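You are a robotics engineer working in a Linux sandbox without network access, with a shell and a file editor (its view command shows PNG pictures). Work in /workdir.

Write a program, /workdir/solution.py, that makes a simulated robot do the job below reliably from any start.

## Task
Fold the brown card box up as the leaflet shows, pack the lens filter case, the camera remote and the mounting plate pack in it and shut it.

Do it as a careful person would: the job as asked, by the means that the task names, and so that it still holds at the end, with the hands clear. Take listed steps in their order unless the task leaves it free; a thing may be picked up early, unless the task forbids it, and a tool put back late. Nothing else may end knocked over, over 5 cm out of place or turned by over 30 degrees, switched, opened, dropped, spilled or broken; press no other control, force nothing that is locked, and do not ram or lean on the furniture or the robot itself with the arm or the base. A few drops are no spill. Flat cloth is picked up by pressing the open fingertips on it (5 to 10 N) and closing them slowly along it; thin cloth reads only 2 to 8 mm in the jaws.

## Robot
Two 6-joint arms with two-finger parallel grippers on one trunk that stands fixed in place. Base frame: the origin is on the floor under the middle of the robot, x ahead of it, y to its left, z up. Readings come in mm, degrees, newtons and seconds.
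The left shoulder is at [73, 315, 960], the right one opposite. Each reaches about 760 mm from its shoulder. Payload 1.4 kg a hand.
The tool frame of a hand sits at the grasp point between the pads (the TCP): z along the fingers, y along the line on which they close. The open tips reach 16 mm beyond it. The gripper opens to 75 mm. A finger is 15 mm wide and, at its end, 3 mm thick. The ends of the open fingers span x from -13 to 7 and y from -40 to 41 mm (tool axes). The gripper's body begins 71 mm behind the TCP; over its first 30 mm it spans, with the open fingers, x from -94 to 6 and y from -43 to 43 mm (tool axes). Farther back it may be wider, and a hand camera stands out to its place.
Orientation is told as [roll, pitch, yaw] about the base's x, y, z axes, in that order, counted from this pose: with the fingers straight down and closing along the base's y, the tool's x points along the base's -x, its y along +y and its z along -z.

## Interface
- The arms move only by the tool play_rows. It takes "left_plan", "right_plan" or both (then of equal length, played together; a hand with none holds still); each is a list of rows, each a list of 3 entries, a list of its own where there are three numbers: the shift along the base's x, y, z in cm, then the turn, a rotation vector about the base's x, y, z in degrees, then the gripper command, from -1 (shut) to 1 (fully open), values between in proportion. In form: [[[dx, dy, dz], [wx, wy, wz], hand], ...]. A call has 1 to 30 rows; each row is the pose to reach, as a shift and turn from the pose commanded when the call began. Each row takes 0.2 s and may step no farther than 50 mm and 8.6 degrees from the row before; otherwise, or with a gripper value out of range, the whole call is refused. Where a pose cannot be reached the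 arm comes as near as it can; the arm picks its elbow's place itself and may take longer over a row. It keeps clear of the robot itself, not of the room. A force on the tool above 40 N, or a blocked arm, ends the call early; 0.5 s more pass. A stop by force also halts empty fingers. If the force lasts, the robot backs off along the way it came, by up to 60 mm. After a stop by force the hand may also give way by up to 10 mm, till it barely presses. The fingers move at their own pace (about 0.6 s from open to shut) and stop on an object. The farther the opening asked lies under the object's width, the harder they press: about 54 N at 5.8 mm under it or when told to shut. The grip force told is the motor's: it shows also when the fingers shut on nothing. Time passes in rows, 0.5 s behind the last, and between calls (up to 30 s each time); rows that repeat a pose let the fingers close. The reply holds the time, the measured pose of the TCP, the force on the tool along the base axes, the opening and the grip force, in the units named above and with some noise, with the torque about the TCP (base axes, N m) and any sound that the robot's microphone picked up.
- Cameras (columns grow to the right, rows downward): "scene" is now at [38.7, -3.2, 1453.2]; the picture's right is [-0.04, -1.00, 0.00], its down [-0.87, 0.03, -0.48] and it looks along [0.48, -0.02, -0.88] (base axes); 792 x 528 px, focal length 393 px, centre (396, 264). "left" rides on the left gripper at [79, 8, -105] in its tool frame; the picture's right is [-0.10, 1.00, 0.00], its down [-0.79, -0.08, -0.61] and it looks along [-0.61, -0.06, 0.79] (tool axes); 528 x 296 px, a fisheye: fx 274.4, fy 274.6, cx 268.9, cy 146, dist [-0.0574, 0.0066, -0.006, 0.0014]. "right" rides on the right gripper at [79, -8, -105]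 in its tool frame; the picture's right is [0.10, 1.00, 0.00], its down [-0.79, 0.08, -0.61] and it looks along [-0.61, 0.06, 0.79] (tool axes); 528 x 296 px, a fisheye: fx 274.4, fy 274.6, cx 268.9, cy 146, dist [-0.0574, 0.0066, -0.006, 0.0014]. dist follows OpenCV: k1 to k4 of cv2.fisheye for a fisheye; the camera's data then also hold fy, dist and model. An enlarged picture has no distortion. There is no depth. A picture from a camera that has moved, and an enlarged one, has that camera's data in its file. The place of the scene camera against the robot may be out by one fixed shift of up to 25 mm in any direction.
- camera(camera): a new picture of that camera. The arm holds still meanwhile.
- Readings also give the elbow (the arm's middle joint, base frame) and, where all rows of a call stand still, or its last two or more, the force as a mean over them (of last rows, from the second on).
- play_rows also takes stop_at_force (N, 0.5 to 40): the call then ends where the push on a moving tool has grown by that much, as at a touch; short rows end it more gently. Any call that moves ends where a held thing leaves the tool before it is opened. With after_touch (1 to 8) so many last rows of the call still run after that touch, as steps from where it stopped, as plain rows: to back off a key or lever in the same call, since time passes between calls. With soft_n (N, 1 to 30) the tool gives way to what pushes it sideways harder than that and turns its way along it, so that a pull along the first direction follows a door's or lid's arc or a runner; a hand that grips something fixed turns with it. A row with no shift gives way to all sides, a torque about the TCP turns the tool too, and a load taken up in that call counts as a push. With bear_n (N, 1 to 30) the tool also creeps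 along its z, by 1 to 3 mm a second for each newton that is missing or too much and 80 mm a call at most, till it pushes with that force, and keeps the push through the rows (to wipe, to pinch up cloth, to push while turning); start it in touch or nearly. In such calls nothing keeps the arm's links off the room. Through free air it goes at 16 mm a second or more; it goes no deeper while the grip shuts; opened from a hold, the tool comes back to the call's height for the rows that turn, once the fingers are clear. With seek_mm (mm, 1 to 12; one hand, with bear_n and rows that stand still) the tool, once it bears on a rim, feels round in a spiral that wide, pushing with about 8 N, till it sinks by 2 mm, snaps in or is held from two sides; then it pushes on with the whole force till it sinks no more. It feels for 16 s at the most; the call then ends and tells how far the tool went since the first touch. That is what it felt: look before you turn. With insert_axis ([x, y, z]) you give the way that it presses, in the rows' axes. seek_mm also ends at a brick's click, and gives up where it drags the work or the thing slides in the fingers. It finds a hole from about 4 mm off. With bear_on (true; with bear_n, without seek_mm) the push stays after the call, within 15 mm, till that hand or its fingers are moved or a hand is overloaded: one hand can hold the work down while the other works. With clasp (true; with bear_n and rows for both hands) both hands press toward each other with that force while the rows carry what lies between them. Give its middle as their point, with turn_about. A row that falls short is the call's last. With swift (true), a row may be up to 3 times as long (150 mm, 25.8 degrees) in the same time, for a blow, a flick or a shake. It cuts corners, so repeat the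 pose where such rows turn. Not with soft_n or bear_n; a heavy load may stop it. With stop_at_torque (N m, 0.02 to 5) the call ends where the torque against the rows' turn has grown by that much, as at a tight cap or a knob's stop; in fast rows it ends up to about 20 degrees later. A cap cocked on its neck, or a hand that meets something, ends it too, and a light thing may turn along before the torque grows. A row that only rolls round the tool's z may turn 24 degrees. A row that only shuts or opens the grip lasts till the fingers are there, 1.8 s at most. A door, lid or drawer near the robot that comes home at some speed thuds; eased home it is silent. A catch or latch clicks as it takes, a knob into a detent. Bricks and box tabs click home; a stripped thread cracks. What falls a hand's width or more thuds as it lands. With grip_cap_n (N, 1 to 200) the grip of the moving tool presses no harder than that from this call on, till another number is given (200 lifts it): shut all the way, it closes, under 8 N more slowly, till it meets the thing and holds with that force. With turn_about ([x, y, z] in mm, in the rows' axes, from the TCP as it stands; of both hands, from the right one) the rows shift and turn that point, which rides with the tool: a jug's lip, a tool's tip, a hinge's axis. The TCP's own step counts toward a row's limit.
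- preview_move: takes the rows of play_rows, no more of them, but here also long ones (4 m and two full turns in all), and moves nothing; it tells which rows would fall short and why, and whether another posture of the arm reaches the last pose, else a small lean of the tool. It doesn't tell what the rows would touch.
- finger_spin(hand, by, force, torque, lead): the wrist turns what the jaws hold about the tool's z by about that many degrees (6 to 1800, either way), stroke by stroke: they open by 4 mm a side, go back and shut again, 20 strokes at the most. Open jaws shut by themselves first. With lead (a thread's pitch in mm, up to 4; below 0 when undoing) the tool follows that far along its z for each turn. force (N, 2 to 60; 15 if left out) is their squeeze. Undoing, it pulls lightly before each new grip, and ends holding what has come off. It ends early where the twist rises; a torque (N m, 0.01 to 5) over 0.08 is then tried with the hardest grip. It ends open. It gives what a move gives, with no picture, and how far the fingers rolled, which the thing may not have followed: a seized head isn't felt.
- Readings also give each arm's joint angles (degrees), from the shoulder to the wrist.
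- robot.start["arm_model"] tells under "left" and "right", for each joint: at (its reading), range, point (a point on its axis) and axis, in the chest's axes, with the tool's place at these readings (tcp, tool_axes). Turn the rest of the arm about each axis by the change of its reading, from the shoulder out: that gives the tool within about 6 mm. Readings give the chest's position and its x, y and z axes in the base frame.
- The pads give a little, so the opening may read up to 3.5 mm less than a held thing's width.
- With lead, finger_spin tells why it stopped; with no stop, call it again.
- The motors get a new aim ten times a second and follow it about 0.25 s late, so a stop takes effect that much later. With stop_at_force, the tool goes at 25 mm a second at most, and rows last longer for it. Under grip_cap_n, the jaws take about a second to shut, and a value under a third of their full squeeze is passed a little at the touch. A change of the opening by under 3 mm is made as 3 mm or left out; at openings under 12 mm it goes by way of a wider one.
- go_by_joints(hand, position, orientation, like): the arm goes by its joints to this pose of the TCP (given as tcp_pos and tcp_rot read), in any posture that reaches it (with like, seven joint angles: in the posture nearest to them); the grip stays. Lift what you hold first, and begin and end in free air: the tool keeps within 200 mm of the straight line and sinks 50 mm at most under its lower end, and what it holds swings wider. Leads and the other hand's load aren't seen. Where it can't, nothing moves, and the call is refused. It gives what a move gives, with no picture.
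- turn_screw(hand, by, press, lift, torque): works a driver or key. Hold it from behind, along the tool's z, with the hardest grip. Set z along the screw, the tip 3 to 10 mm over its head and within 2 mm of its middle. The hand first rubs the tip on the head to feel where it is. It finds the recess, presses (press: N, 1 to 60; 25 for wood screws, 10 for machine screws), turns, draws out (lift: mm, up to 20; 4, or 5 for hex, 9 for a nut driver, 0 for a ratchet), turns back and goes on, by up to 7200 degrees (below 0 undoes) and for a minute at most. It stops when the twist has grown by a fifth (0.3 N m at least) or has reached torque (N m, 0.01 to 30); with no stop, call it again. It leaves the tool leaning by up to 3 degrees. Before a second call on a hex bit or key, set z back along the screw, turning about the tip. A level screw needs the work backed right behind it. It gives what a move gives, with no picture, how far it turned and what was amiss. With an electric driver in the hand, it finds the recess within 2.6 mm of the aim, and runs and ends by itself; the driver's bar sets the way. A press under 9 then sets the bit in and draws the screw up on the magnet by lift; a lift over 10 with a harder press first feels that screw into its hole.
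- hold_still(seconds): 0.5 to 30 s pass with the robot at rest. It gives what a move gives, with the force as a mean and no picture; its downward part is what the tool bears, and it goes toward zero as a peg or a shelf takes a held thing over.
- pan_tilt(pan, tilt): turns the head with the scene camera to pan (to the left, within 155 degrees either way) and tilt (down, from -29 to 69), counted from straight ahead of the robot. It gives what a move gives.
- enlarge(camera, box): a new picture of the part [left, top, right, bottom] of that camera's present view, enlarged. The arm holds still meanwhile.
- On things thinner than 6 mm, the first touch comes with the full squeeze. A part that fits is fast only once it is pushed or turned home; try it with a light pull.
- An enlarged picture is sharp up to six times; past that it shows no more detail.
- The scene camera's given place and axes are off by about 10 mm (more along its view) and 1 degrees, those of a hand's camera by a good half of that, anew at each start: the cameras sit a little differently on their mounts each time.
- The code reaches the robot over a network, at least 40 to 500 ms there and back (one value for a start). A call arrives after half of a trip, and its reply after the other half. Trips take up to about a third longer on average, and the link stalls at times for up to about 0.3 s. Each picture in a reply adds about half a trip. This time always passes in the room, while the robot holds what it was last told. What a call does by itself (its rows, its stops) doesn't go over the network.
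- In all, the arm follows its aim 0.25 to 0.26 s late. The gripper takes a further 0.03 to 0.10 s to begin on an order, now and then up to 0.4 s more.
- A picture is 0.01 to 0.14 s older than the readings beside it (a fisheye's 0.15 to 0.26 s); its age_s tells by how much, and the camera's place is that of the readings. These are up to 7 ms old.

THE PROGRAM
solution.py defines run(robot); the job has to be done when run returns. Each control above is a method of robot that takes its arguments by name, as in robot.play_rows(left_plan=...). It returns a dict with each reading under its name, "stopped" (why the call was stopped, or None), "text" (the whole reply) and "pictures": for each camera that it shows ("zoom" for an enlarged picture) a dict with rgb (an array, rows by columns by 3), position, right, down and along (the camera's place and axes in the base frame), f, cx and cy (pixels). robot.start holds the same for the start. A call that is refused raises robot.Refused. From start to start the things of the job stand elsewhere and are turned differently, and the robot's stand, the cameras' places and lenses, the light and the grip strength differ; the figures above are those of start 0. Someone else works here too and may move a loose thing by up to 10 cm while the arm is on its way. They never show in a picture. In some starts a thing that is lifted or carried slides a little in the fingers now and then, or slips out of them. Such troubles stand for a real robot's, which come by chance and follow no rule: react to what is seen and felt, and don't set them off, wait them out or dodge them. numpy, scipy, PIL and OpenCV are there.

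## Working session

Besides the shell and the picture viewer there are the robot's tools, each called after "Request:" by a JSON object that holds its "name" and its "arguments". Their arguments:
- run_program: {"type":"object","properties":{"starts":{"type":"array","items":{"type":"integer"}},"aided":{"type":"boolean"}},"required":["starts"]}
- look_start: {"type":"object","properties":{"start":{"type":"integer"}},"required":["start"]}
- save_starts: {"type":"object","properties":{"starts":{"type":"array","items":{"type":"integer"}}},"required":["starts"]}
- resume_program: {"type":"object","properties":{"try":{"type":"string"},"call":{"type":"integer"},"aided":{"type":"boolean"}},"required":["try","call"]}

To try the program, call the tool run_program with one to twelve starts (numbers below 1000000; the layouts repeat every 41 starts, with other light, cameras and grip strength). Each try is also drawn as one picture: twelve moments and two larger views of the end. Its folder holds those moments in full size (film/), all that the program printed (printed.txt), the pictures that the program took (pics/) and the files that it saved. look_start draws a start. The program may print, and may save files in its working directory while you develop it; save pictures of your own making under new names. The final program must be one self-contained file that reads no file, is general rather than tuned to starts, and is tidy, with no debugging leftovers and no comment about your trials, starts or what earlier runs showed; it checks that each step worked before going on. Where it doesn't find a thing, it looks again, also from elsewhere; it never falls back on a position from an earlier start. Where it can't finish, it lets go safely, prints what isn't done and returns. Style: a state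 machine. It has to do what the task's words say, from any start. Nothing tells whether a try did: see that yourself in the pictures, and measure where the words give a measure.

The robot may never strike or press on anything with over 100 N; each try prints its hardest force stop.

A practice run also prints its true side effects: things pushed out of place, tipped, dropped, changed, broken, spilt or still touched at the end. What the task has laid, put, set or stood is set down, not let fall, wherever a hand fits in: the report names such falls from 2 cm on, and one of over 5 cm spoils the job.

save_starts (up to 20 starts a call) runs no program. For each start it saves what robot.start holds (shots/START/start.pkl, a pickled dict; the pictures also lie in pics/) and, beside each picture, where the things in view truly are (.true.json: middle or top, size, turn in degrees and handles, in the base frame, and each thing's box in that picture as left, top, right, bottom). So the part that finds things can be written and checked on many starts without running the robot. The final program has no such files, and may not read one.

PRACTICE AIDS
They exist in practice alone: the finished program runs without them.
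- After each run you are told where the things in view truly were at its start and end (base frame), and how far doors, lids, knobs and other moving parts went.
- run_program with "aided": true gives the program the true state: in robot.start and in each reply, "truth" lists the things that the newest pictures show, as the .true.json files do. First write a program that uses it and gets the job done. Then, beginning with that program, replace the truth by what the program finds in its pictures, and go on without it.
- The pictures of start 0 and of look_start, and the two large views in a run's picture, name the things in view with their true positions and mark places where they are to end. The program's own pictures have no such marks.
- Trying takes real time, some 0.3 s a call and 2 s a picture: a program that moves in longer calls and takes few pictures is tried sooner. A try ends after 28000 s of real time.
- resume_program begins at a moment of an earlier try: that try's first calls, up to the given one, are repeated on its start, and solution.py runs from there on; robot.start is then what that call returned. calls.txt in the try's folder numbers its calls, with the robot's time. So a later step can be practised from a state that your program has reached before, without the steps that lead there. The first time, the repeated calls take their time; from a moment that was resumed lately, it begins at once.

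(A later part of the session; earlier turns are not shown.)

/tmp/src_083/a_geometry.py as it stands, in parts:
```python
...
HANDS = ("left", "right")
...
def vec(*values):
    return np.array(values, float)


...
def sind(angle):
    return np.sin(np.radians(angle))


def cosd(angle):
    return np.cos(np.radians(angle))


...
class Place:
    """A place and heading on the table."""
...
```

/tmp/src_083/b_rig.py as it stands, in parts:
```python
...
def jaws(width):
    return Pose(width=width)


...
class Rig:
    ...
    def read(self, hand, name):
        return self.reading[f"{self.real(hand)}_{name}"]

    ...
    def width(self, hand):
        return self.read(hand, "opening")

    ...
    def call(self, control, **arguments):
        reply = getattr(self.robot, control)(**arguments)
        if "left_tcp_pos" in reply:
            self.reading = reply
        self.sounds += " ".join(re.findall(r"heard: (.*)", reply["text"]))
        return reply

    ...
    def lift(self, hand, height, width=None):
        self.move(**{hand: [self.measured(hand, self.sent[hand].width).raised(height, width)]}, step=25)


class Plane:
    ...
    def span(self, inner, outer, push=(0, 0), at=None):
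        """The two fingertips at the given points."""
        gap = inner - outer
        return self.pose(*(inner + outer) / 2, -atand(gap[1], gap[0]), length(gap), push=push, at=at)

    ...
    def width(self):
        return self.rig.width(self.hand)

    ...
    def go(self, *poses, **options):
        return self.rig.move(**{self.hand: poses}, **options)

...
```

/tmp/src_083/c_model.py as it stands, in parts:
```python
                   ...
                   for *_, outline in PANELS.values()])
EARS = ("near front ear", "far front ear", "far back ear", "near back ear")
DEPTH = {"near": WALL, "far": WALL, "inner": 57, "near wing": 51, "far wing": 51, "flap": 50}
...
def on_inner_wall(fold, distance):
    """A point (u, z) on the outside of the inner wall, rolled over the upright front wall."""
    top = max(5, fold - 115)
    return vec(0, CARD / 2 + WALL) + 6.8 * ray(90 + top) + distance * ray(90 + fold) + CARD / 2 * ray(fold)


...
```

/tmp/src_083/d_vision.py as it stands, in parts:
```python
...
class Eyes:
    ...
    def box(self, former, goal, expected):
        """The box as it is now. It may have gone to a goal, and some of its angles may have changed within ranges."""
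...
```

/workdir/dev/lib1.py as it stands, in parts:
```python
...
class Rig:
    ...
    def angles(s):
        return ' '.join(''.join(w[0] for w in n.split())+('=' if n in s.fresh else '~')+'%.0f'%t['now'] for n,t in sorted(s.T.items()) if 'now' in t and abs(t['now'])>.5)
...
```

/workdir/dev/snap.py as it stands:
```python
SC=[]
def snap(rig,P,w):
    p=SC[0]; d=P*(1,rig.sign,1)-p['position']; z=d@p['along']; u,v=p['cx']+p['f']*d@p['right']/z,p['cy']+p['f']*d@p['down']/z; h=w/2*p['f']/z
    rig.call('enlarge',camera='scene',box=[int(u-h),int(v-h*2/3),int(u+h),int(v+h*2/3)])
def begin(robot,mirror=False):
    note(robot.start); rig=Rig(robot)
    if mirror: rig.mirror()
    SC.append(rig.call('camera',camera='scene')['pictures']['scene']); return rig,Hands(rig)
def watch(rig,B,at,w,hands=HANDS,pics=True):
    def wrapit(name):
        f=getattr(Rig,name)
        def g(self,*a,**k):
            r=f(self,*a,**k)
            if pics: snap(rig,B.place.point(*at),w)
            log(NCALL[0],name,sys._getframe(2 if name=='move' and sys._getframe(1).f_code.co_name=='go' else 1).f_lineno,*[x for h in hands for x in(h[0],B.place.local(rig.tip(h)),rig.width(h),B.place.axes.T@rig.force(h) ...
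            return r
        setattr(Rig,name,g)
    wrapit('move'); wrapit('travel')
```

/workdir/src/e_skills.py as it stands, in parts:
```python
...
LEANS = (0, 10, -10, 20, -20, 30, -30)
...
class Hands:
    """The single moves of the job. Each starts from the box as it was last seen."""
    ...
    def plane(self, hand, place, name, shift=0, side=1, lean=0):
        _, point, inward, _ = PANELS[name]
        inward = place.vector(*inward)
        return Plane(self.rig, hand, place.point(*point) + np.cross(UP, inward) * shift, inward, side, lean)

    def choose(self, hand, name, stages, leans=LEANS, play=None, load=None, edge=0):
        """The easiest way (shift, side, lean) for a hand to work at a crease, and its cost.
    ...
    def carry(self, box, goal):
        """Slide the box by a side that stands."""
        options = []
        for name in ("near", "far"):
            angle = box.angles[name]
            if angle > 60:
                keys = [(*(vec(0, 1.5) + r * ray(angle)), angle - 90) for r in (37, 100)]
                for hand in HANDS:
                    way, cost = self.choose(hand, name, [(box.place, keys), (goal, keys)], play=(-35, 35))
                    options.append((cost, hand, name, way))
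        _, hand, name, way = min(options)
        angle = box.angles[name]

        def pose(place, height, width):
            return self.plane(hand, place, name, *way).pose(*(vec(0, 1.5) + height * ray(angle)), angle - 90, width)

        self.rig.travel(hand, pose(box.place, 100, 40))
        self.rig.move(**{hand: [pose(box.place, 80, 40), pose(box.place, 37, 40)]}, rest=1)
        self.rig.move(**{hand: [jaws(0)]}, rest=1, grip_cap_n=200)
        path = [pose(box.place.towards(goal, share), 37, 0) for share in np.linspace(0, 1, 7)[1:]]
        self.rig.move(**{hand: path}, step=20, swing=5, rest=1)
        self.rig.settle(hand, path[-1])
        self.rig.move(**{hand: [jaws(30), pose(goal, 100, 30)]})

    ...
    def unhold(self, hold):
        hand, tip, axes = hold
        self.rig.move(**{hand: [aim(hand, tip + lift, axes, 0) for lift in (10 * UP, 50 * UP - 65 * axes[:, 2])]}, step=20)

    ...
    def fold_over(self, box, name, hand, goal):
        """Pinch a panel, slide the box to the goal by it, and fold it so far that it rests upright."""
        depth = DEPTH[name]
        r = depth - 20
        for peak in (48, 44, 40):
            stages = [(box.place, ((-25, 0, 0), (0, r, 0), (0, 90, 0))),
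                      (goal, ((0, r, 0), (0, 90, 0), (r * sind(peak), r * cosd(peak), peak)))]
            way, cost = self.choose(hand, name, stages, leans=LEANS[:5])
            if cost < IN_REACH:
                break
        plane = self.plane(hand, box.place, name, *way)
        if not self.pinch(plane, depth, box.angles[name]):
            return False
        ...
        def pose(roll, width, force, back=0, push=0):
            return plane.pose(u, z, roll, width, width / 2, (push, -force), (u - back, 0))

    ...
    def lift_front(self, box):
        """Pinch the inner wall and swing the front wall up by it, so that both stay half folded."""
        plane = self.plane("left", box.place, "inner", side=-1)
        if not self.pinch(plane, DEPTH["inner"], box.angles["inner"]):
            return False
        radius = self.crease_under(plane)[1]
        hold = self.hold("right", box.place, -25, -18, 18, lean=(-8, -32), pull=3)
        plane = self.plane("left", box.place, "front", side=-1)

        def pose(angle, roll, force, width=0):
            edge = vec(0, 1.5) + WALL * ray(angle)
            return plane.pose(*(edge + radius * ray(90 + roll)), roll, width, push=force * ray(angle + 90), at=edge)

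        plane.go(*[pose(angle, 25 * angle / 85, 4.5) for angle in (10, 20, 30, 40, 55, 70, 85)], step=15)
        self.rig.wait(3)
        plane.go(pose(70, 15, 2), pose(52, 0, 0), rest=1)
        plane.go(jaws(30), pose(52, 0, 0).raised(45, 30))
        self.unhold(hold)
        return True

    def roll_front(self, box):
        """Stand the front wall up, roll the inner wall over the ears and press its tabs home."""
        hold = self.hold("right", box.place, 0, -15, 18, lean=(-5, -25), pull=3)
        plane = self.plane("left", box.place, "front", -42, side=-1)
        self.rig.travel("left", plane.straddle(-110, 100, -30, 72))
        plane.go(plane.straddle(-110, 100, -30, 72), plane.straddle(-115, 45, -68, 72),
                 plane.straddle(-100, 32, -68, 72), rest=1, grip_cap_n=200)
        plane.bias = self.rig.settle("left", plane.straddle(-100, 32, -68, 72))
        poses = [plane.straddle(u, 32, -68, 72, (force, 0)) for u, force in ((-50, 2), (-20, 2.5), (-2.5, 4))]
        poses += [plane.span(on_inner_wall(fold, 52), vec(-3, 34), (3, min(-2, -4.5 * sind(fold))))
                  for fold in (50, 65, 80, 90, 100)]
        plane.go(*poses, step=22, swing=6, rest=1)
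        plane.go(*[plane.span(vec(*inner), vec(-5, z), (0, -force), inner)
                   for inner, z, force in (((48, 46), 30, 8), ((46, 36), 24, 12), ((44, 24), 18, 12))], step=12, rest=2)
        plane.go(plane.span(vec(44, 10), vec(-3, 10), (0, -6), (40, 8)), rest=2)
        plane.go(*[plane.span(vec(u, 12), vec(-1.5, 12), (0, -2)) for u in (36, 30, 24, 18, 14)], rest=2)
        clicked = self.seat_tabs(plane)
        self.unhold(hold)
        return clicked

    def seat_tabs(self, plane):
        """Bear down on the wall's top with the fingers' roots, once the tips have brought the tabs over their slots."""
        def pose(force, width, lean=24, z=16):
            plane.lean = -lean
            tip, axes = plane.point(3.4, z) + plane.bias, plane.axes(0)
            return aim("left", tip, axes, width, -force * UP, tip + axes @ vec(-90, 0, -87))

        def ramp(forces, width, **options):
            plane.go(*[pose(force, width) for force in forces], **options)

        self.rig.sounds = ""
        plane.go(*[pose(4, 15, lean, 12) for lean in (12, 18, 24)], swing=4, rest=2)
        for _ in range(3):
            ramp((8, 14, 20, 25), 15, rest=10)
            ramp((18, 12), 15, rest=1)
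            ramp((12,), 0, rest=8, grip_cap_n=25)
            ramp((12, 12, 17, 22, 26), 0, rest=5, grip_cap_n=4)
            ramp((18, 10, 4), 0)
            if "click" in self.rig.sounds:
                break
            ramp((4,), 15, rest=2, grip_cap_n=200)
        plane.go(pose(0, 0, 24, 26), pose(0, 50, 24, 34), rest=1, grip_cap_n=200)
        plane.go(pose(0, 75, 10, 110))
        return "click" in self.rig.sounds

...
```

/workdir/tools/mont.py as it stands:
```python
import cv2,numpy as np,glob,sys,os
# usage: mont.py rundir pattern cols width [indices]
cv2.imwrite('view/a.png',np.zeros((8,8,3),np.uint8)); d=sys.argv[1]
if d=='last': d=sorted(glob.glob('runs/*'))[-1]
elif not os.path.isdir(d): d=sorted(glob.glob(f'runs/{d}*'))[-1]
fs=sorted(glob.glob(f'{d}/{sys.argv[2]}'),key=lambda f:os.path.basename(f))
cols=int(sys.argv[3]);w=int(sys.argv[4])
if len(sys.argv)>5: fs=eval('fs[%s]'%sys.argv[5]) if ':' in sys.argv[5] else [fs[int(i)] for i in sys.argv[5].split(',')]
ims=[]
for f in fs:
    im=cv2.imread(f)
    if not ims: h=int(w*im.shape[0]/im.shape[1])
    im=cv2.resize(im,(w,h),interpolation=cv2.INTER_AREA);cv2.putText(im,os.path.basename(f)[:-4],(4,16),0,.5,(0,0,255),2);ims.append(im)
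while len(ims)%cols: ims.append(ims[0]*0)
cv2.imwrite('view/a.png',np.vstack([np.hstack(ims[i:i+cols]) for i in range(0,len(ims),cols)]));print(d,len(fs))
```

View /workdir/view/a.png

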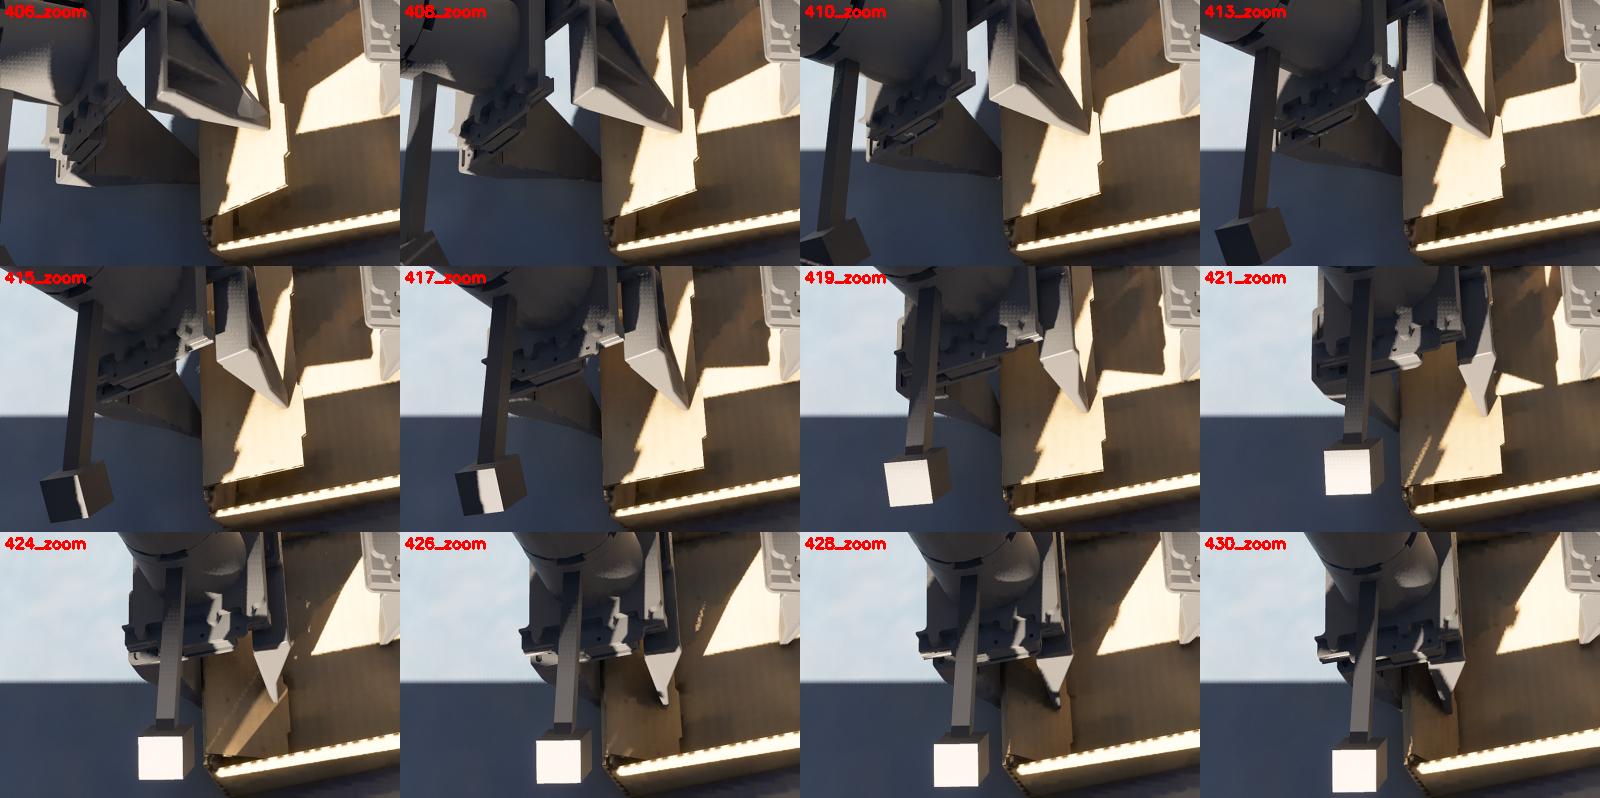

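```bash
cd /workdir && grep -h "passed its limit" runs/07[0-9]_*/log.txt runs/08[0-3]_*/log.txt | awk '{print $3,$4}' | sort | uniq -c | sort -rn; cat /tmp/d.py | head -40; cat > /tmp/t1.py <<'E'
import glob
exec(''.join(open(f).read() for f in sorted(glob.glob('/workdir/src/[a-z]_*.py'))))
H=Hands(None)
for P in (Place(390,140,10),Place(410,140,10),Place(400,125,6),Place(400,155,14)):
  for name in('near','far'):
    for hand in HANDS:
        depth=59; u=min(69-depth*cosd(79),depth+8)
        keys=((u-37,0,0),(u-37,80,0),(u-32,22,32),(u-10,10,32))
        print(P.x,P.y,name,hand,H.choose(hand,name,[(P,keys)],load=(u-5,17)))
    for peak in(48,52,56):
        r=39; print('   fold',peak,H.choose('left',name,[(P,((0, r, 0), (0, 90, 0), (r * sind(peak), r * cosd(peak), peak)))],leans=LEANS[:5]))
E
python3 /tmp/t1.py
```

```text
     19 go seat_tabs
     15 go pry
      3 go pinch
      1 go rake
      1 go pick
      1 go flatten
import sys,glob,json,pickle,re,os
exec(''.join(open(f).read() for f in sorted(glob.glob('/workdir/src/[a-z]_*.py'))))
np.set_printoptions(precision=1,suppress=True,linewidth=200)
class Run:
    def __init__(s,name):
        s.d='/workdir/runs/'+name; s.D=pickle.load(open(s.d+'/data.pkl','rb')); s.S=[e for e in s.D if e['tag']=='survey'][-1]; s.sign=s.S['sign']
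        calls=[l.split() for l in open(s.d+'/calls.txt') if l[0].isdigit()]; s.calls={int(c[0]):c[3] for c in calls}
        pics=sorted([f for f in glob.glob(s.d+'/pics/*.png') if not os.path.basename(f).startswith('000')],key=lambda f:int(os.path.basename(f).split('_')[0]))
        ns=[n for n,c in s.calls.items() if c in('camera','enlarge')]; s.pics=dict(zip(ns[::-1],pics[::-1])); s.ok=len(ns)==len(pics)
    def pic(s,n):
        f=s.pics[n]; j=json.load(open(f[:-3]+'json')); j['rgb']=cv2.imread(f)[...,::-1]
        for k in('position','right','down','along'): j[k]=np.array(j[k])
        return j
    def eyes(s):
        class R: sign=s.sign
        e=Eyes(R); n=min(k for k,f in s.pics.items() if 'scene' in f and k>100); e.head=View(s.pic(n),s.sign); e.head.position,e.head.axes=s.S['head'][:2]
        e.colours=s.S['colours']; e.background=np.float32(s.S['background']); e.table_edge=s.S['edge']; e.room=cv2.imread(s.d+'/room.png',0)[::-1,::-1]/3.; return e
def mk(t): return Box(Place(*t[:3]),t[3])
def draw(im,v,b,c):
    for S in b.solids():
        p=v.project((S[::2]+S[1::2])/2); cv2.polylines(im,[np.int32(p*16)],True,c,1,cv2.LINE_AA,4)
390.0 140.0 near left ((np.float64(0.0), 1, 10), 11.175413787393596)
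390.0 140.0 near right ((np.float64(-55.0), 1, -30), 70.29239459054571)
   fold 48 ((np.float64(55.0), -1, -20), 15.224588907041591)
   fold 52 ((np.float64(55.0), -1, -20), 15.993922817831827)
   fold 56 ((np.float64(27.5), -1, -20), 17.082674329856268)
390.0 140.0 far left ((np.float64(-0.0), -1, 0), 15.947755302983719)
390.0 140.0 far right ((np.float64(55.0), -1, -30), 41.51599373432634)
   fold 48 ((np.float64(-55.0), -1, 0), 11.20247664466303)
   fold 52 ((np.float64(-55.0), -1, 0), 11.20247664466303)
   fold 56 ((np.float64(-55.0), -1, 0), 11.20247664466303)
410.0 140.0 near left ((np.float64(27.5), 1, 10), 12.166119991898924)
410.0 140.0 near right ((np.float64(-55.0), 1, -30), 62.935072019893575)
   fold 48 ((np.float64(55.0), -1, -20), 15.406421435213923)
   fold 52 ((np.float64(27.5), -1, -20), 16.80915929389711)
   fold 56 ((np.float64(27.5), -1, -20), 33.61599244652816)
410.0 140.0 far left ((np.float64(-27.5), -1, 0), 17.684207969212906)
410.0 140.0 far right ((np.float64(55.0), -1, -30), 44.971989209977984)
   fold 48 ((np.float64(-55.0), -1, 0), 12.190257173203198)
   fold 52 ((np.float64(-55.0), -1, 0), 12.190257173203198)
   fold 56 ((np.float64(-55.0), -1, 0), 12.190257173203198)
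400.0 125.0 near left ((np.float64(27.5), 1, 10), 12.302182076515734)
400.0 125.0 near right ((np.float64(-55.0), -1, 30), 36.24704014188772)
   fold 48 ((np.float64(55.0), -1, -20), 15.663256476438805)
   fold 52 ((np.float64(27.5), -1, -20), 17.175222710442046)
   fold 56 ((np.float64(-0.0), -1, -20), 37.641536029749865)
400.0 125.0 far left ((np.float64(-0.0), -1, 0), 17.883173822101643)
400.0 125.0 far right ((np.float64(55.0), 1, 30), 45.85667070931135)
   fold 48 ((np.float64(-55.0), -1, 0), 12.194429292158045)
   fold 52 ((np.float64(-55.0), -1, 0), 12.194429292158045)
   fold 56 ((np.float64(-55.0), -1, 0), 12.194429292158045)
400.0 155.0 near left ((np.float64(0.0), 1, 10), 11.146582623271936)
400.0 155.0 near right ((np.float64(-55.0), 1, -30), 53.644168004663904)
   fold 48 ((np.float64(55.0), -1, -20), 15.95310376161022)
   fold 52 ((np.float64(55.0), -1, -20), 15.95310376161022)
   fold 56 ((np.float64(55.0), -1, -20), 17.31661642675642)
400.0 155.0 far left ((np.float64(-0.0), -1, 0), 15.81344980571609)
400.0 155.0 far right ((np.float64(55.0), -1, -30), 56.18838403044737)
   fold 48 ((np.float64(-55.0), -1, 0), 11.180541556488649)
   fold 52 ((np.float64(-55.0), -1, 0), 11.180541556488649)
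   fold 56 ((np.float64(-55.0), -1, 0), 11.180541556488649)
```

```bash
cd /workdir && python3 - <<'E'
p='src/e_skills.py'; s=open(p).read()
s=s.replace("for peak in (48, 44, 40):","for peak in range(54 if name in SIDES else 48, 39, -4):")
s=s.replace('''for name in ("near", "far"):
            angle = box.angles[name]''','''for name in SIDES:
            angle = box.angles[name]''')
open(p,'w').write(s)
p='src/c_model.py'; s=open(p).read()
s=s.replace('EARS = (','SIDES = ("near", "far")\nEARS = (')
open(p,'w').write(s)
E
cat > dev/x1.py <<'E'
def experiment(job):
    rig=job.rig
    SC.append(rig.call('camera',camera='scene')['pictures']['scene'])
    watch(rig,job.box,(0,65,40),300,hands=HANDS)
    job.hands.roll_front(job.box)
E
tools/resume.py 083_start39 450 front dev/snap.py dev/x1.py
```

```text
(no output)
```

Request:
{"name": "resume_program", "arguments": {"try": "083_start39", "call": 450, "aided": true}}

```text
start 39: the program ran to its end; ended at 659 s after 68 calls; force stops 1, the hardest at 45 N; side effects: none; picture: runs/089_start39/film.png
truly, at the start (base frame, mm): brown card box middle [366.0, 176.0, 741.0], turned 169.0 degrees; lens filter case middle [281.0, 405.0, 748.0], turned -87.0 degrees; brown card box inside top [366.0, 174.0, 743.0], turned 169.0 degrees; camera remote middle [272.0, 501.0, 748.0], turned -38.0 degrees; mounting plate pack middle [384.0, -281.0, 748.0], turned 13.0 degrees; brown card box right back ear middle [224.0, 84.0, 741.0], turned to 0.0 degrees (shut 90.0, open 0.0); brown card box back wall middle [342.0, 57.0, 741.0], turned to -0.0 degrees (shut 90.0, open 0.0); brown card box right lid wing middle [211.0, -39.0, 741.0], turned to 0.0 degrees (shut 90.0, open 0.0); brown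 card box lid middle [320.0, -57.0, 741.0], turned to 0.0 degrees (shut 90.0, open 0.0); brown card box right side middle [247.0, 199.0, 741.0], turned to -0.0 degrees (shut 90.0, open 0.0); brown card box right front ear middle [270.0, 315.0, 741.0], turned to -0.0 degrees (shut 90.0, open 0.0); brown card box left back ear middle [462.0, 37.0, 741.0], turned to 0.0 degrees (shut 90.0, open 0.0); brown card box left lid wing middle [427.0, -82.0, 741.0], turned to 0.0 degrees (shut 90.0, open 0.0); brown card box lid flap middle [298.0, -166.0, 741.0], turned to 0.0 degrees (shut 90.0, open 0.0); brown card box inner wall middle [403.0, 359.0, 741.0], turned to -0.0 degrees (shut 90.0, open 0.0); brown card box wall top middle [396.0, 327.0, 741.0], turned to -0.0 degrees (shut 90.0, open 0.0)
truly, at the end (base frame, mm): brown card box middle [421.0, 128.0, 741.0], turned -174.0 degrees; lens filter case middle [387.0, 487.0, 748.0], turned -57.0 degrees; brown card box inside top [421.0, 127.0, 743.0], turned -174.0 degrees; camera remote middle [272.0, 501.0, 748.0], turned -38.0 degrees; mounting plate pack middle [302.0, -412.0, 748.0], turned 68.0 degrees; brown card box inner wall middle [410.0, 235.0, 811.0], turned to 79.8 degrees (shut 90.0, open 0.0); brown card box right front ear middle [344.0, 210.0, 776.0], turned to 87.3 degrees (shut 90.0, open 0.0); brown card box wall top middle [407.0, 257.0, 791.0], turned to 11.9 degrees (shut 90.0, open 0.0); brown card box right back ear middle [362.0, 32.0, 776.0], turned to 86.3 degrees (shut 90.0, open 0.0); brown card box front wall middle [409.0, 238.0, 765.0], turned to 51.8 degrees (shut 90.0, open 0.0); brown card box left back ear middle [496.0, 45.0, 775.0], turned to 86.0 degrees (shut 90.0, open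 0.0); brown card box right side middle [324.0, 118.0, 771.0], turned to 79.7 degrees (shut 90.0, open 0.0); brown card box left front ear middle [477.0, 224.0, 775.0], turned to 87.9 degrees (shut 90.0, open 0.0); brown card box back wall middle [433.0, 8.0, 742.0], turned to 0.0 degrees (shut 90.0, open 0.0); brown card box left side middle [515.0, 138.0, 771.0], turned to 82.5 degrees (shut 90.0, open 0.0); brown card box lid middle [445.0, -108.0, 742.0], turned to -0.1 degrees (shut 90.0, open 0.0)
truly, parts that move: brown card box right back ear turns from 90 (shut) to 0 (open) degrees: 0 at the start, -2 to 149.4 on the way, 86.3 at the end; brown card box back wall turns from 90 (shut) to 0 (open) degrees: -0 at the start, -0.8 to 3.8 on the way, 0 at the end; brown card box right lid wing turns from 90 (shut) to 0 (open) degrees: 0 at the start, 0 to 0.4 on the way, 0.3 at the end; brown card box lid turns from 90 (shut) to 0 (open) degrees: 0 at the start, -0.1 to 1.2 on the way, -0.1 at the end; brown card box right side turns from 90 (shut) to 0 (open) degrees: -0 at the start, -0 to 135.9 on the way, 79.7 at the end; brown card box right front ear turns from 90 (shut) to 0 (open) degrees: -0 at the start, -2 to 150.1 on the way, 87.3 at the end; brown card box left back ear turns from 90 (shut) to 0 (open) degrees: 0 at the start, -5.6 to 148.6 on the way, 86 at the end; brown card box left lid wing turns from 90 (shut) to 0 (open) degrees: 0 at the start, 0 to 0.7 on the way, 0 at the end
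```

```bash
cd /workdir; tools/L 39 | sed 's/  */ /g; s/\[[-0-9]*, [-0-9, ]*\]//g';  python3 tools/mont.py last 'pics/*zoom*.png' 4 400 4:20
```

```text
runs/089_start39
456 travel 1302 l [-85.4 354.1 244. ] 29.5 [ 1.8 -0.3 0.6]  r [ -4.9 -10.4 111.3] 0.0 [3.3 2.7 0.6]  (421,125,6) f=83 ff=88 fb=86 c1=52 c2=36 c3=73
458 move 1303 l [-85.5 354. 243.9] 29.5 [1.8 0.9 0.3]  r [ 1.3 -13.6 22.1] 0.0 [ 4. 2.8 -0.4]  (421,125,6) f=83 ff=88 fb=86 c1=52 c2=36 c3=73
460 move 1305 l [-85.6 354. 243.8] 29.5 [0.7 0.1 0.9]  r [ -4.2 -18.6 -1.7] 0.0 [-0.5 -2.8 17.4]  (421,125,6) f=82 ff=88 fb=86 c1=52 c2=36 c3=72
462 travel 1512 l [-38.6 173.2 119.1] 29.5 [0.4 1.3 0. ]  r [ -4.1 -18.8 -1.6] 0.0 [ 1.7 -1.9 15.1]  (421,126,6) f=82 ff=88 fb=86 c1=52 c2=36 c3=72
464 move 1513 l [-41.5 179.8 66.7] 71.6 [-1.6 -1. 0.9]  r [ -4.2 -18.7 -1.6] 0.0 [ 0.9 -1.5 16.6]  (421,126,6) f=82 ff=88 fb=86 c1=52 c2=36 c3=72
466 move 431 l [-43. 178. 64.8] 71.6 [-1.1 0. 0.2]  r [ -4.2 -18.6 -1.8] 0.0 [ 0.6 -2.3 17.9]  (421,126,6) f=82 ff=88 fb=86 c1=52 c2=36 c3=72
468 move 1519 l [-41.4 66.5 41.7] 63.4 [-0.2 3.5 1.1]  r [ -4.2 -18.7 -1.8] 0.0 [-1.1 -3.1 17.6]  (421,126,6) n=82 f=82 nf=101 ff=88 fb=86 c1=80 c2=4 c3=101
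470 move 1520 l [-41.3 64.3 29.1] 60.5 [-0.6 0.9 15.7]  r [ -4.1 -18.5 -1.9] 0.0 [-1.2 -2.3 17.4]  (421,126,6) n=89 f=82 nf=116 ff=95 fb=86 c1=90 c2=-1 c3=108
472 move 1522 l [-41.4 67.1 25. ] 55.1 [-3.8 2.5 15.8]  r [ -4.2 -18.5 -2. ] 0.0 [-0.5 -3.1 17.7]  (421,126,6) n=92 f=83 nf=110 fb=86 c1=88 c2=-5 c3=119
474 move 1523 l [-39.8 70.4 25.9] 54.7 [-2.3 -4.3 11.9]  r [ -4.1 -18.4 -1.9] 0.0 [ 0. -2.1 17.2]  (421,126,6) n=92 f=84 nf=108 fb=86 c1=87 c2=-5 c3=120
476 move 1539 l [-47.3 71.7 25.4] 54.0 [-0.9 -3.8 7.9]  r [ -4.2 -18.2 -1.9] 0.0 [-0.5 -3.4 16.6]  (421,126,6) n=92 f=85 nf=105 fb=86 c1=86 c2=-4 c3=121
478 move 1536 l [-49.1 73. 18.9] 53.3 [ 2.9 -5.9 22.1]  r [ -4.2 -18. -1.9] 0.0 [-0.3 -3.6 17.4]  (421,126,6) n=92 f=86 nf=101 fb=86 c1=85 c2=-5 c3=124
480 move 1536 l [-47.6 73.4 22.8] 52.9 [ 2.4 -5.2 13.7]  r [ -4.3 -18. -1.8] 0.0 [-0.1 -3.2 17.2]  (420,126,6) n=92 f=87 nf=100 fb=86 c1=85 c2=-4 c3=124
482 move 1536 l [-47.8 74. 22.6] 53.3 [ 0.5 -3.4 14. ]  r [ -4.1 -18. -2. ] 0.0 [ 0.2 -2.4 17.3]  (420,126,6) n=92 f=87 nf=99 fb=86 c1=84 c2=-1 c3=122
484 move 1536 l [-48.3 74.7 17.7] 54.7 [-3.1 -3.4 23.5]  r [ -3.9 -18. -2.2] 0.0 [-0.6 -1.9 17.6]  (420,126,6) n=92 f=88 nf=98 fb=86 c1=82 c2=16 c3=107
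486 move 1536 l [-47.4 74.8 23.6] 54.4 [-6. -1.5 7. ]  r [ -4. -18. -2.1] 0.0 [-0.5 -2.9 18.3]  (420,126,6) n=92 f=88 nf=97 fb=86 c1=82 c2=16 c3=107
488 move 1536 l [-47.4 74.9 23.1] 51.5 [-3.2 -3.1 7.4]  r [ -4. -17.8 -2. ] 0.0 [-1.8 -3.4 16.4]  (420,126,6) n=92 f=88 nf=96 fb=86 c1=84 c2=-2 c3=125
490 move 1536 l [-49.4 75.6 16.9] 50.8 [-0.4 -4.6 22.9]  r [ -3.9 -17.6 -2.1] 0.0 [-0.4 -2.2 16.6]  (420,126,6) n=92 f=89 nf=94 fb=86 c1=84 c2=-2 c3=127
492 move 1536 l [-47.6 75.6 21. ] 50.0 [-1.4 -3.9 14.5]  r [ -3.9 -17.6 -2.1] 0.0 [-0.6 -2.4 17.1]  (420,126,6) n=92 f=89 nf=94 fb=86 c1=84 c2=-2 c3=128
494 move 1536 l [-47.7 75.8 21.1] 50.0 [-0.4 -4.8 13.2]  r [ -3.9 -17.5 -2.1] 0.0 [-0.5 -2.3 16.6]  (420,127,6) n=90 f=90 nf=89 fb=86 c1=84 c2=-1 c3=127
496 move 1536 l [-49.5 76.5 16.5] 51.8 [-1. -4.7 24.4]  r [ -3.9 -17.1 -1.9] 0.0 [-0.4 -2.6 16.6]  (420,127,6) n=90 f=90 nf=89 fb=86 c1=83 c2=14 c3=113
498 move 1536 l [-47.9 75.9 22.8] 51.8 [-0.7 -3.8 8. ]  r [ -3.9 -17.1 -1.8] 0.0 [-0.8 -3. 17.4]  (420,127,6) n=90 f=90 nf=89 fb=86 c1=83 c2=14 c3=113
500 move 1536 l [-47.7 75.9 22.6] 48.6 [-3.3 -3.9 7. ]  r [ -3.9 -16.9 -1.8] 0.0 [-0.2 -3. 17.5]  (420,127,6) n=90 f=90 nf=89 fb=86 c1=85 c2=-2 c3=130
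502 move 1536 l [-49.1 76.6 15.9] 48.2 [ 0.5 -5.9 22. ]  r [ -3.8 -16.6 -1.9] 0.0 [ 0.3 -1.6 16.5]  (420,127,6) n=90 f=90 nf=89 fb=86 c1=86 c2=-3 c3=132
504 move 1536 l [-47.7 76.2 20.1] 47.9 [-1.3 -4.1 13.5]  r [ -3.8 -16.6 -1.9] 0.0 [-0.6 -2.5 17. ]  (420,127,6) n=90 f=90 nf=89 fb=86 c1=86 c2=-3 c3=132
506 move 1536 l [-47.6 76.3 20.1] 48.2 [-3.1 -3. 13.7]  r [ -3.8 -16.6 -1.8] 0.0 [-0.1 -2.2 16.8]  (420,127,6) n=90 f=90 nf=89 fb=86 c1=86 c2=-2 c3=131
508 move 1536 l [-49.2 77.2 15.6] 50.0 [ 1.1 -3.9 22.8]  r [ -3.9 -16.7 -2. ] 0.0 [ 0.2 -1.2 16.2]  (420,127,6) n=90 f=90 nf=89 fb=86 c1=84 c2=14 c3=116
510 move 1536 l [-47.3 76.8 21.9] 50.0 [-5.7 -0.9 5.6]  r [ -3.9 -16.7 -2. ] 0.0 [-0.3 -2.7 17.5]  (420,127,6) n=90 f=90 nf=89 fb=86 c1=84 c2=15 c3=116
512 move 1536 l [-47.2 77. 21.4] 46.4 [-3.4 -3.4 6.7]  r [ -4. -16.5 -1.9] 0.0 [-0.8 -2.8 17. ]  (420,128,6) n=90 f=90 nf=89 fb=86 c1=87 c2=-3 c3=135
514 move 1549 l [-47.2 76.8 25.9] 52.2 [-2.7 -3.1 -0.5]  r [ -4. -16.2 -1.9] 0.0 [ 0.4 -1.5 16.8]  (421,128,6) n=89 f=89 nf=89 fb=86 c1=83 c2=4 c3=120
516 move 1550 l [-41.9 86.4 106. ] 74.9 [ 2.8 -0.5 -0.2]  r [ -4. -16.2 -1.9] 0.0 [-0.3 -1.5 16.6]  (421,128,6) f=82 ff=88 fb=86 c1=52 c3=80
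518 move 1311 l [-42.6 86.3 105.7] 74.9 [ 0.5 -0.6 -0.4]  r [ -7.8 -41.8 106.5] 0.0 [ 1.2 1.4 -1. ]  (421,128,6) f=82 ff=88 fb=86 c1=52 c3=80
454 roll_front -> False
end 518 clock 659.2 (421,128,6) n=80 f=82 nf=87 ff=88 fb=86 nb=86 c1=52 c2=12 c3=80 case [ 3.7 360.6] z0 t0 remote [-109.2 386.5] z0 t0 pack [-174.8 -524.6] z0 t0
runs/089_start39 16
```

View /workdir/view/a.png

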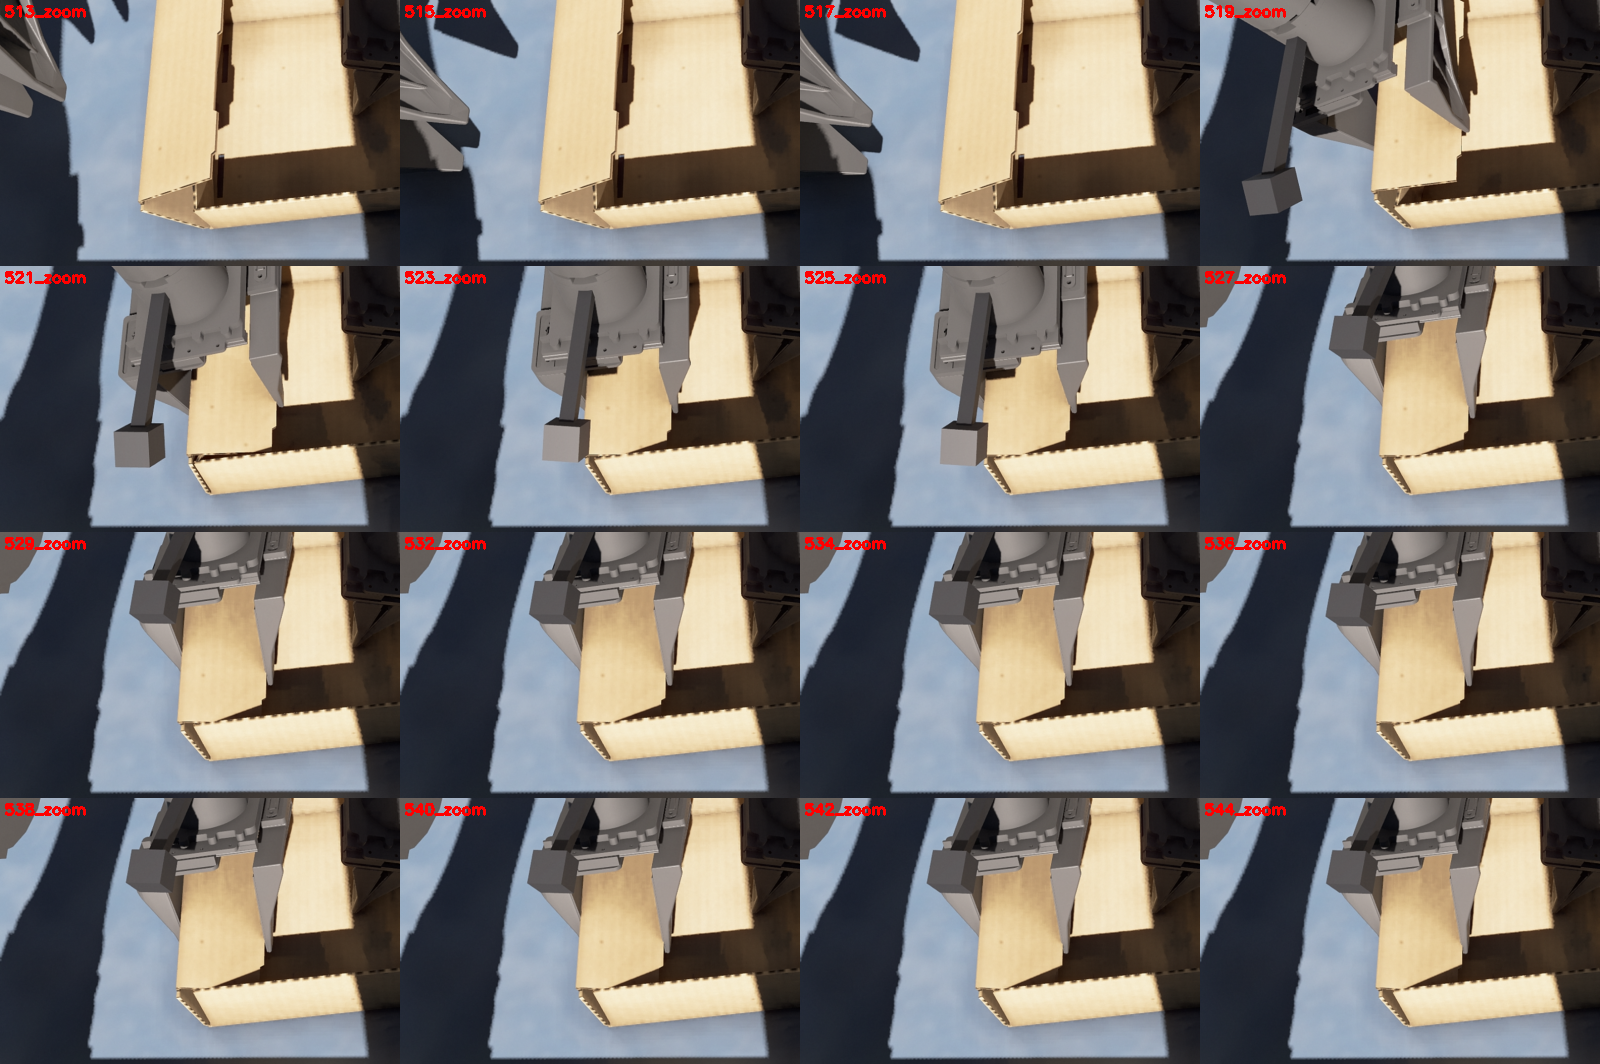

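```bash
cd /workdir && python3 - <<'E'
p='src/e_skills.py'; s=open(p).read()
a=s.index('        poses += [plane.span(on_inner_wall'); b=s.index('        self.unhold(hold)\n        return clicked')
s=s[:a]+'''        poses += [plane.span(on_inner_wall(fold, 42), vec(-3, 34), (3, min(-2, -5 * sind(fold))))
                  for fold in (50, 65, 80, 90, 100)]
        plane.go(*poses, step=22, swing=6, rest=1)
        plane.go(*[plane.span(vec(*inner), vec(-5, z), (0, -force), inner)
                   for inner, z, force in (((41, 48), 34, 8), ((39, 38), 28, 12), ((37, 28), 22, 12))], step=12, rest=2)
        plane.go(*[plane.span(vec(u, z), vec(-2, z), (0, -force)) for u, z, force in
                   ((34, 20, 8), (30, 14, 5), (24, 12, 2), (18, 12, 2), (14, 12, 2))], rest=3)
        clicked = plane.width() < 40 and self.seat_tabs(plane)
        plane.go(jaws(75), rest=2, grip_cap_n=200)
        self.rig.lift("left", 90)
'''+s[b:]
s=s.replace('''        plane.go(pose(0, 0, 24, 26), pose(0, 50, 24, 34), rest=1, grip_cap_n=200)
        plane.go(pose(0, 75, 10, 110))
''','''        plane.go(pose(0, 0, 24, 28))
''')
s=s.replace("ramp((8, 14, 20, 25), 15, rest=10)","ramp((4, 4, 8, 14, 20, 25), 15, rest=10, grip_cap_n=200)")
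s=s.replace("            ramp((4,), 15, rest=2, grip_cap_n=200)\n","")
open(p,'w').write(s)
E
tools/resume.py 083_start39 450 front dev/snap.py dev/x1.py
```

```text
(no output)
```

Request:
{"name": "resume_program", "arguments": {"try": "083_start39", "call": 450, "aided": true}}

```text
start 39: the program ran to its end; ended at 659 s after 63 calls; force stops 0; side effects: none; picture: runs/090_start39/film.png
truly, at the start (base frame, mm): brown card box middle [366.0, 176.0, 741.0], turned 169.0 degrees; lens filter case middle [281.0, 405.0, 748.0], turned -87.0 degrees; brown card box inside top [366.0, 174.0, 743.0], turned 169.0 degrees; camera remote middle [272.0, 501.0, 748.0], turned -38.0 degrees; mounting plate pack middle [384.0, -281.0, 748.0], turned 13.0 degrees; brown card box right back ear middle [224.0, 84.0, 741.0], turned to 0.0 degrees (shut 90.0, open 0.0); brown card box back wall middle [342.0, 57.0, 741.0], turned to -0.0 degrees (shut 90.0, open 0.0); brown card box right lid wing middle [211.0, -39.0, 741.0], turned to 0.0 degrees (shut 90.0, open 0.0); brown card box lid middle [320.0, -57.0, 741.0], turned to 0.0 degrees (shut 90.0, open 0.0); brown card box right side middle [247.0, 199.0, 741.0], turned to -0.0 degrees (shut 90.0, open 0.0); brown card box right front ear middle [270.0, 315.0, 741.0], turned to -0.0 degrees (shut 90.0, open 0.0); brown card box left back ear middle [462.0, 37.0, 741.0], turned to 0.0 degrees (shut 90.0, open 0.0); brown card box left lid wing middle [427.0, -82.0, 741.0], turned to 0.0 degrees (shut 90.0, open 0.0); brown card box lid flap middle [298.0, -166.0, 741.0], turned to 0.0 degrees (shut 90.0, open 0.0); brown card box inner wall middle [403.0, 359.0, 741.0], turned to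 -0.0 degrees (shut 90.0, open 0.0); brown card box wall top middle [396.0, 327.0, 741.0], turned to -0.0 degrees (shut 90.0, open 0.0)
truly, at the end (base frame, mm): brown card box middle [420.0, 125.0, 741.0], turned -173.0 degrees; lens filter case middle [387.0, 487.0, 748.0], turned -57.0 degrees; brown card box inside top [421.0, 123.0, 743.0], turned -173.0 degrees; camera remote middle [272.0, 501.0, 748.0], turned -38.0 degrees; mounting plate pack middle [302.0, -412.0, 748.0], turned 68.0 degrees; brown card box wall top middle [410.0, 213.0, 801.0], turned to 79.6 degrees (shut 90.0, open 0.0); brown card box right front ear middle [348.0, 205.0, 772.0], turned to 89.6 degrees (shut 90.0, open 0.0); brown card box inner wall middle [411.0, 209.0, 773.0], turned to 99.6 degrees (shut 90.0, open 0.0); brown card box front wall middle [410.0, 216.0, 771.0], turned to 89.6 degrees (shut 90.0, open 0.0); brown card box right side middle [329.0, 114.0, 771.0], turned to 88.9 degrees (shut 90.0, open 0.0); brown card box left side middle [512.0, 135.0, 771.0], turned to 88.9 degrees (shut 90.0, open 0.0); brown card box left back ear middle [493.0, 42.0, 772.0], turned to 86.0 degrees (shut 90.0, open 0.0); brown card box right back ear middle [369.0, 28.0, 772.0], turned to 86.4 degrees (shut 90.0, open 0.0); brown card box back wall middle [434.0, 4.0, 742.0], turned to 0.0 degrees (shut 90.0, open 0.0); brown card box lid middle [448.0, -111.0, 742.0], turned to -0.0 degrees (shut 90.0, open 0.0); folding leaflet middle [707.0, -5.0, 873.0], turned -95.0 degrees
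truly, parts that move: brown card box right back ear turns from 90 (shut) to 0 (open) degrees: 0 at the start, 0 to 86.4 on the way, 86.4 at the end; brown card box back wall turns from 90 (shut) to 0 (open) degrees: -0 at the start, -0 to 0.1 on the way, 0 at the end; brown card box right lid wing turns from 90 (shut) to 0 (open) degrees: 0 at the start, 0 to 0 on the way, 0 at the end; brown card box lid turns from 90 (shut) to 0 (open) degrees: 0 at the start, -0.1 to 0 on the way, -0 at the end; brown card box right side turns from 90 (shut) to 0 (open) degrees: -0 at the start, -0 to 92 on the way, 88.9 at the end; brown card box right front ear turns from 90 (shut) to 0 (open) degrees: -0 at the start, -0 to 121.8 on the way, 89.6 at the end; brown card box left back ear turns from 90 (shut) to 0 (open) degrees: 0 at the start, 0 to 86 on the way, 86 at the end; brown card box left lid wing turns from 90 (shut) to 0 (open) degrees: 0 at the start, 0 to 0 on the way, 0 at the end
```

```bash
cd /workdir; tools/L 39 | sed 's/  */ /g; s/\[[-0-9]*, [-0-9, ]*\]//g; s/ r \[.*(/ (/' | tail -n +7; tools/resume.py 083_start14 336 front dev/snap.py dev/x1.py
```

```text
466 move 431 l [-42.9 177.7 64.8] 71.6 [-0.4 0.7 1.9]  (421,126,6) f=82 ff=88 fb=86 c1=52 c2=36 c3=72
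468 move 1519 l [-43. 69.6 44. ] 52.6 [0.1 2.4 3.5]  (421,126,6) n=87 f=82 nf=120 fb=86 c1=89 c2=31 c3=73
 ! 469 g go stopped in row 2 (left hand): the held thing left the tool
471 move 1520 l [-43.1 69. 42.5] 44.6 [-0.9 4.1 24.6]  (421,125,6) n=91 f=83 nf=122 ff=98 fb=86 c1=91 c2=27 c3=80
473 move 1522 l [-42.5 73.1 43.3] 35.6 [-2.2 4.7 23.3]  (421,124,6) n=92 f=83 nf=111 fb=86 c1=90 c2=-10 c3=124
475 move 1541 l [-42.5 76.1 45.4] 29.9 [ 4.2 1.7 18.5]  (421,124,6) n=92 f=83 nf=106 fb=86 c1=90 c2=-9 c3=126
477 move 1538 l [-52.1 85.8 25.9] 14.8 [ 0.1 0.5 27.2]  (419,125,7) n=88 f=88 nf=90 fb=86 c1=90 c2=52 c3=117
479 move 1538 l [-50.1 85.2 28.1] 14.8 [-3.6 2.1 16.4]  (419,125,7) n=88 f=88 nf=90 fb=86 c1=90 c2=61 c3=110
481 move 1538 l [-49.8 87.6 27.8] 8.6 [-1.1 2. 16.7]  (420,125,7) n=88 f=88 nf=90 fb=86 c1=90 c2=62 c3=117
483 move 1538 l [-51.2 87.8 23.6] 8.6 [-2.2 1.7 27.5]  (420,125,7) n=88 f=88 nf=90 fb=86 c1=90 c2=63 c3=117
485 move 1538 l [-49.3 88.6 30.1] 8.6 [-3.3 1.5 11.4]  (420,125,7) n=88 f=88 nf=90 fb=86 c1=90 c2=63 c3=116
487 move 1538 l [-50.9 88.2 23.1] 14.4 [-0.8 -0.5 27.7]  (420,125,7) n=88 f=88 nf=90 fb=86 c1=90 c2=69 c3=106
489 move 1538 l [-48.6 88. 26.7] 14.4 [-1. 0.4 17.3]  (420,125,7) n=88 f=88 nf=90 fb=86 c1=90 c2=69 c3=106
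491 move 1538 l [-48.7 88.7 26.4] 9.0 [ 0.7 -0.8 16.4]  (420,125,7) n=88 f=88 nf=90 fb=86 c1=90 c2=72 c3=109
493 move 1538 l [-50.9 88.9 22.3] 9.0 [ 3. -1. 26.9]  (420,125,7) n=88 f=88 nf=90 fb=86 c1=90 c2=72 c3=109
495 move 1538 l [-49.9 88. 28.9] 9.0 [-4.1 0.6 10.4]  (420,125,7) n=88 f=88 nf=90 fb=86 c1=90 c2=72 c3=108
 ! 496 g go heard: click, click
497 move 1538 l [-50.1 89.4 21.4] 14.8 [-2.6 0.2 25.6]  (420,125,7) n=89 f=89 nf=90 fb=86 c1=90 c2=81 c3=99
499 move 1538 l [-48.9 89.2 25.2] 14.8 [-3.5 1. 16.7]  (420,125,7) n=89 f=89 nf=90 fb=86 c1=90 c2=81 c3=99
501 move 1538 l [-48.4 88.6 25.1] 9.4 [-0.2 0.4 15.6]  (420,125,7) n=89 f=89 nf=90 fb=86 c1=90 c2=82 c3=99
503 move 1538 l [-50.1 88.5 21.6] 9.4 [-2.2 -0.1 28.1]  (420,125,7) n=89 f=89 nf=90 fb=86 c1=90 c2=82 c3=99
505 move 1538 l [-48.7 88.9 28.1] 9.4 [-1.7 -0.5 10.3]  (420,125,7) n=89 f=89 nf=90 fb=86 c1=90 c2=82 c3=99
507 move 1550 l [-49.4 87.9 30.4] 9.4 [-3.5 0.8 2.3]  (420,125,7) n=89 f=89 nf=90 fb=86 c1=90 c2=82 c3=99
509 move 1525 l [-45. 88.4 28.1] 74.9 [-0.3 0.3 -0.5]  (420,125,7) n=89 f=89 nf=90 fb=86 c1=90 c2=80 c3=100
511 move 435 l [-46.8 88.8 113.7] 74.9 [-0.4 -0.1 -1. ]  (420,125,7) n=89 f=89 nf=90 fb=86 c1=90 c2=80 c3=100
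513 move 1311 l [-46.8 88.6 113.9] 74.9 [ 0.1 -0.9 -0.8]  (420,125,7) n=89 f=89 nf=90 fb=86 c1=90 c2=80 c3=100
454 roll_front -> True
end 513 clock 658.3 (420,125,7) n=89 f=89 nf=90 ff=90 fb=86 nb=86 c1=90 c2=80 c3=100 case [ 11.4 363.3] z0 t0 remote [-101.1 391.2] z0 t0 pack [-182.6 -518.6] z0 t0
```

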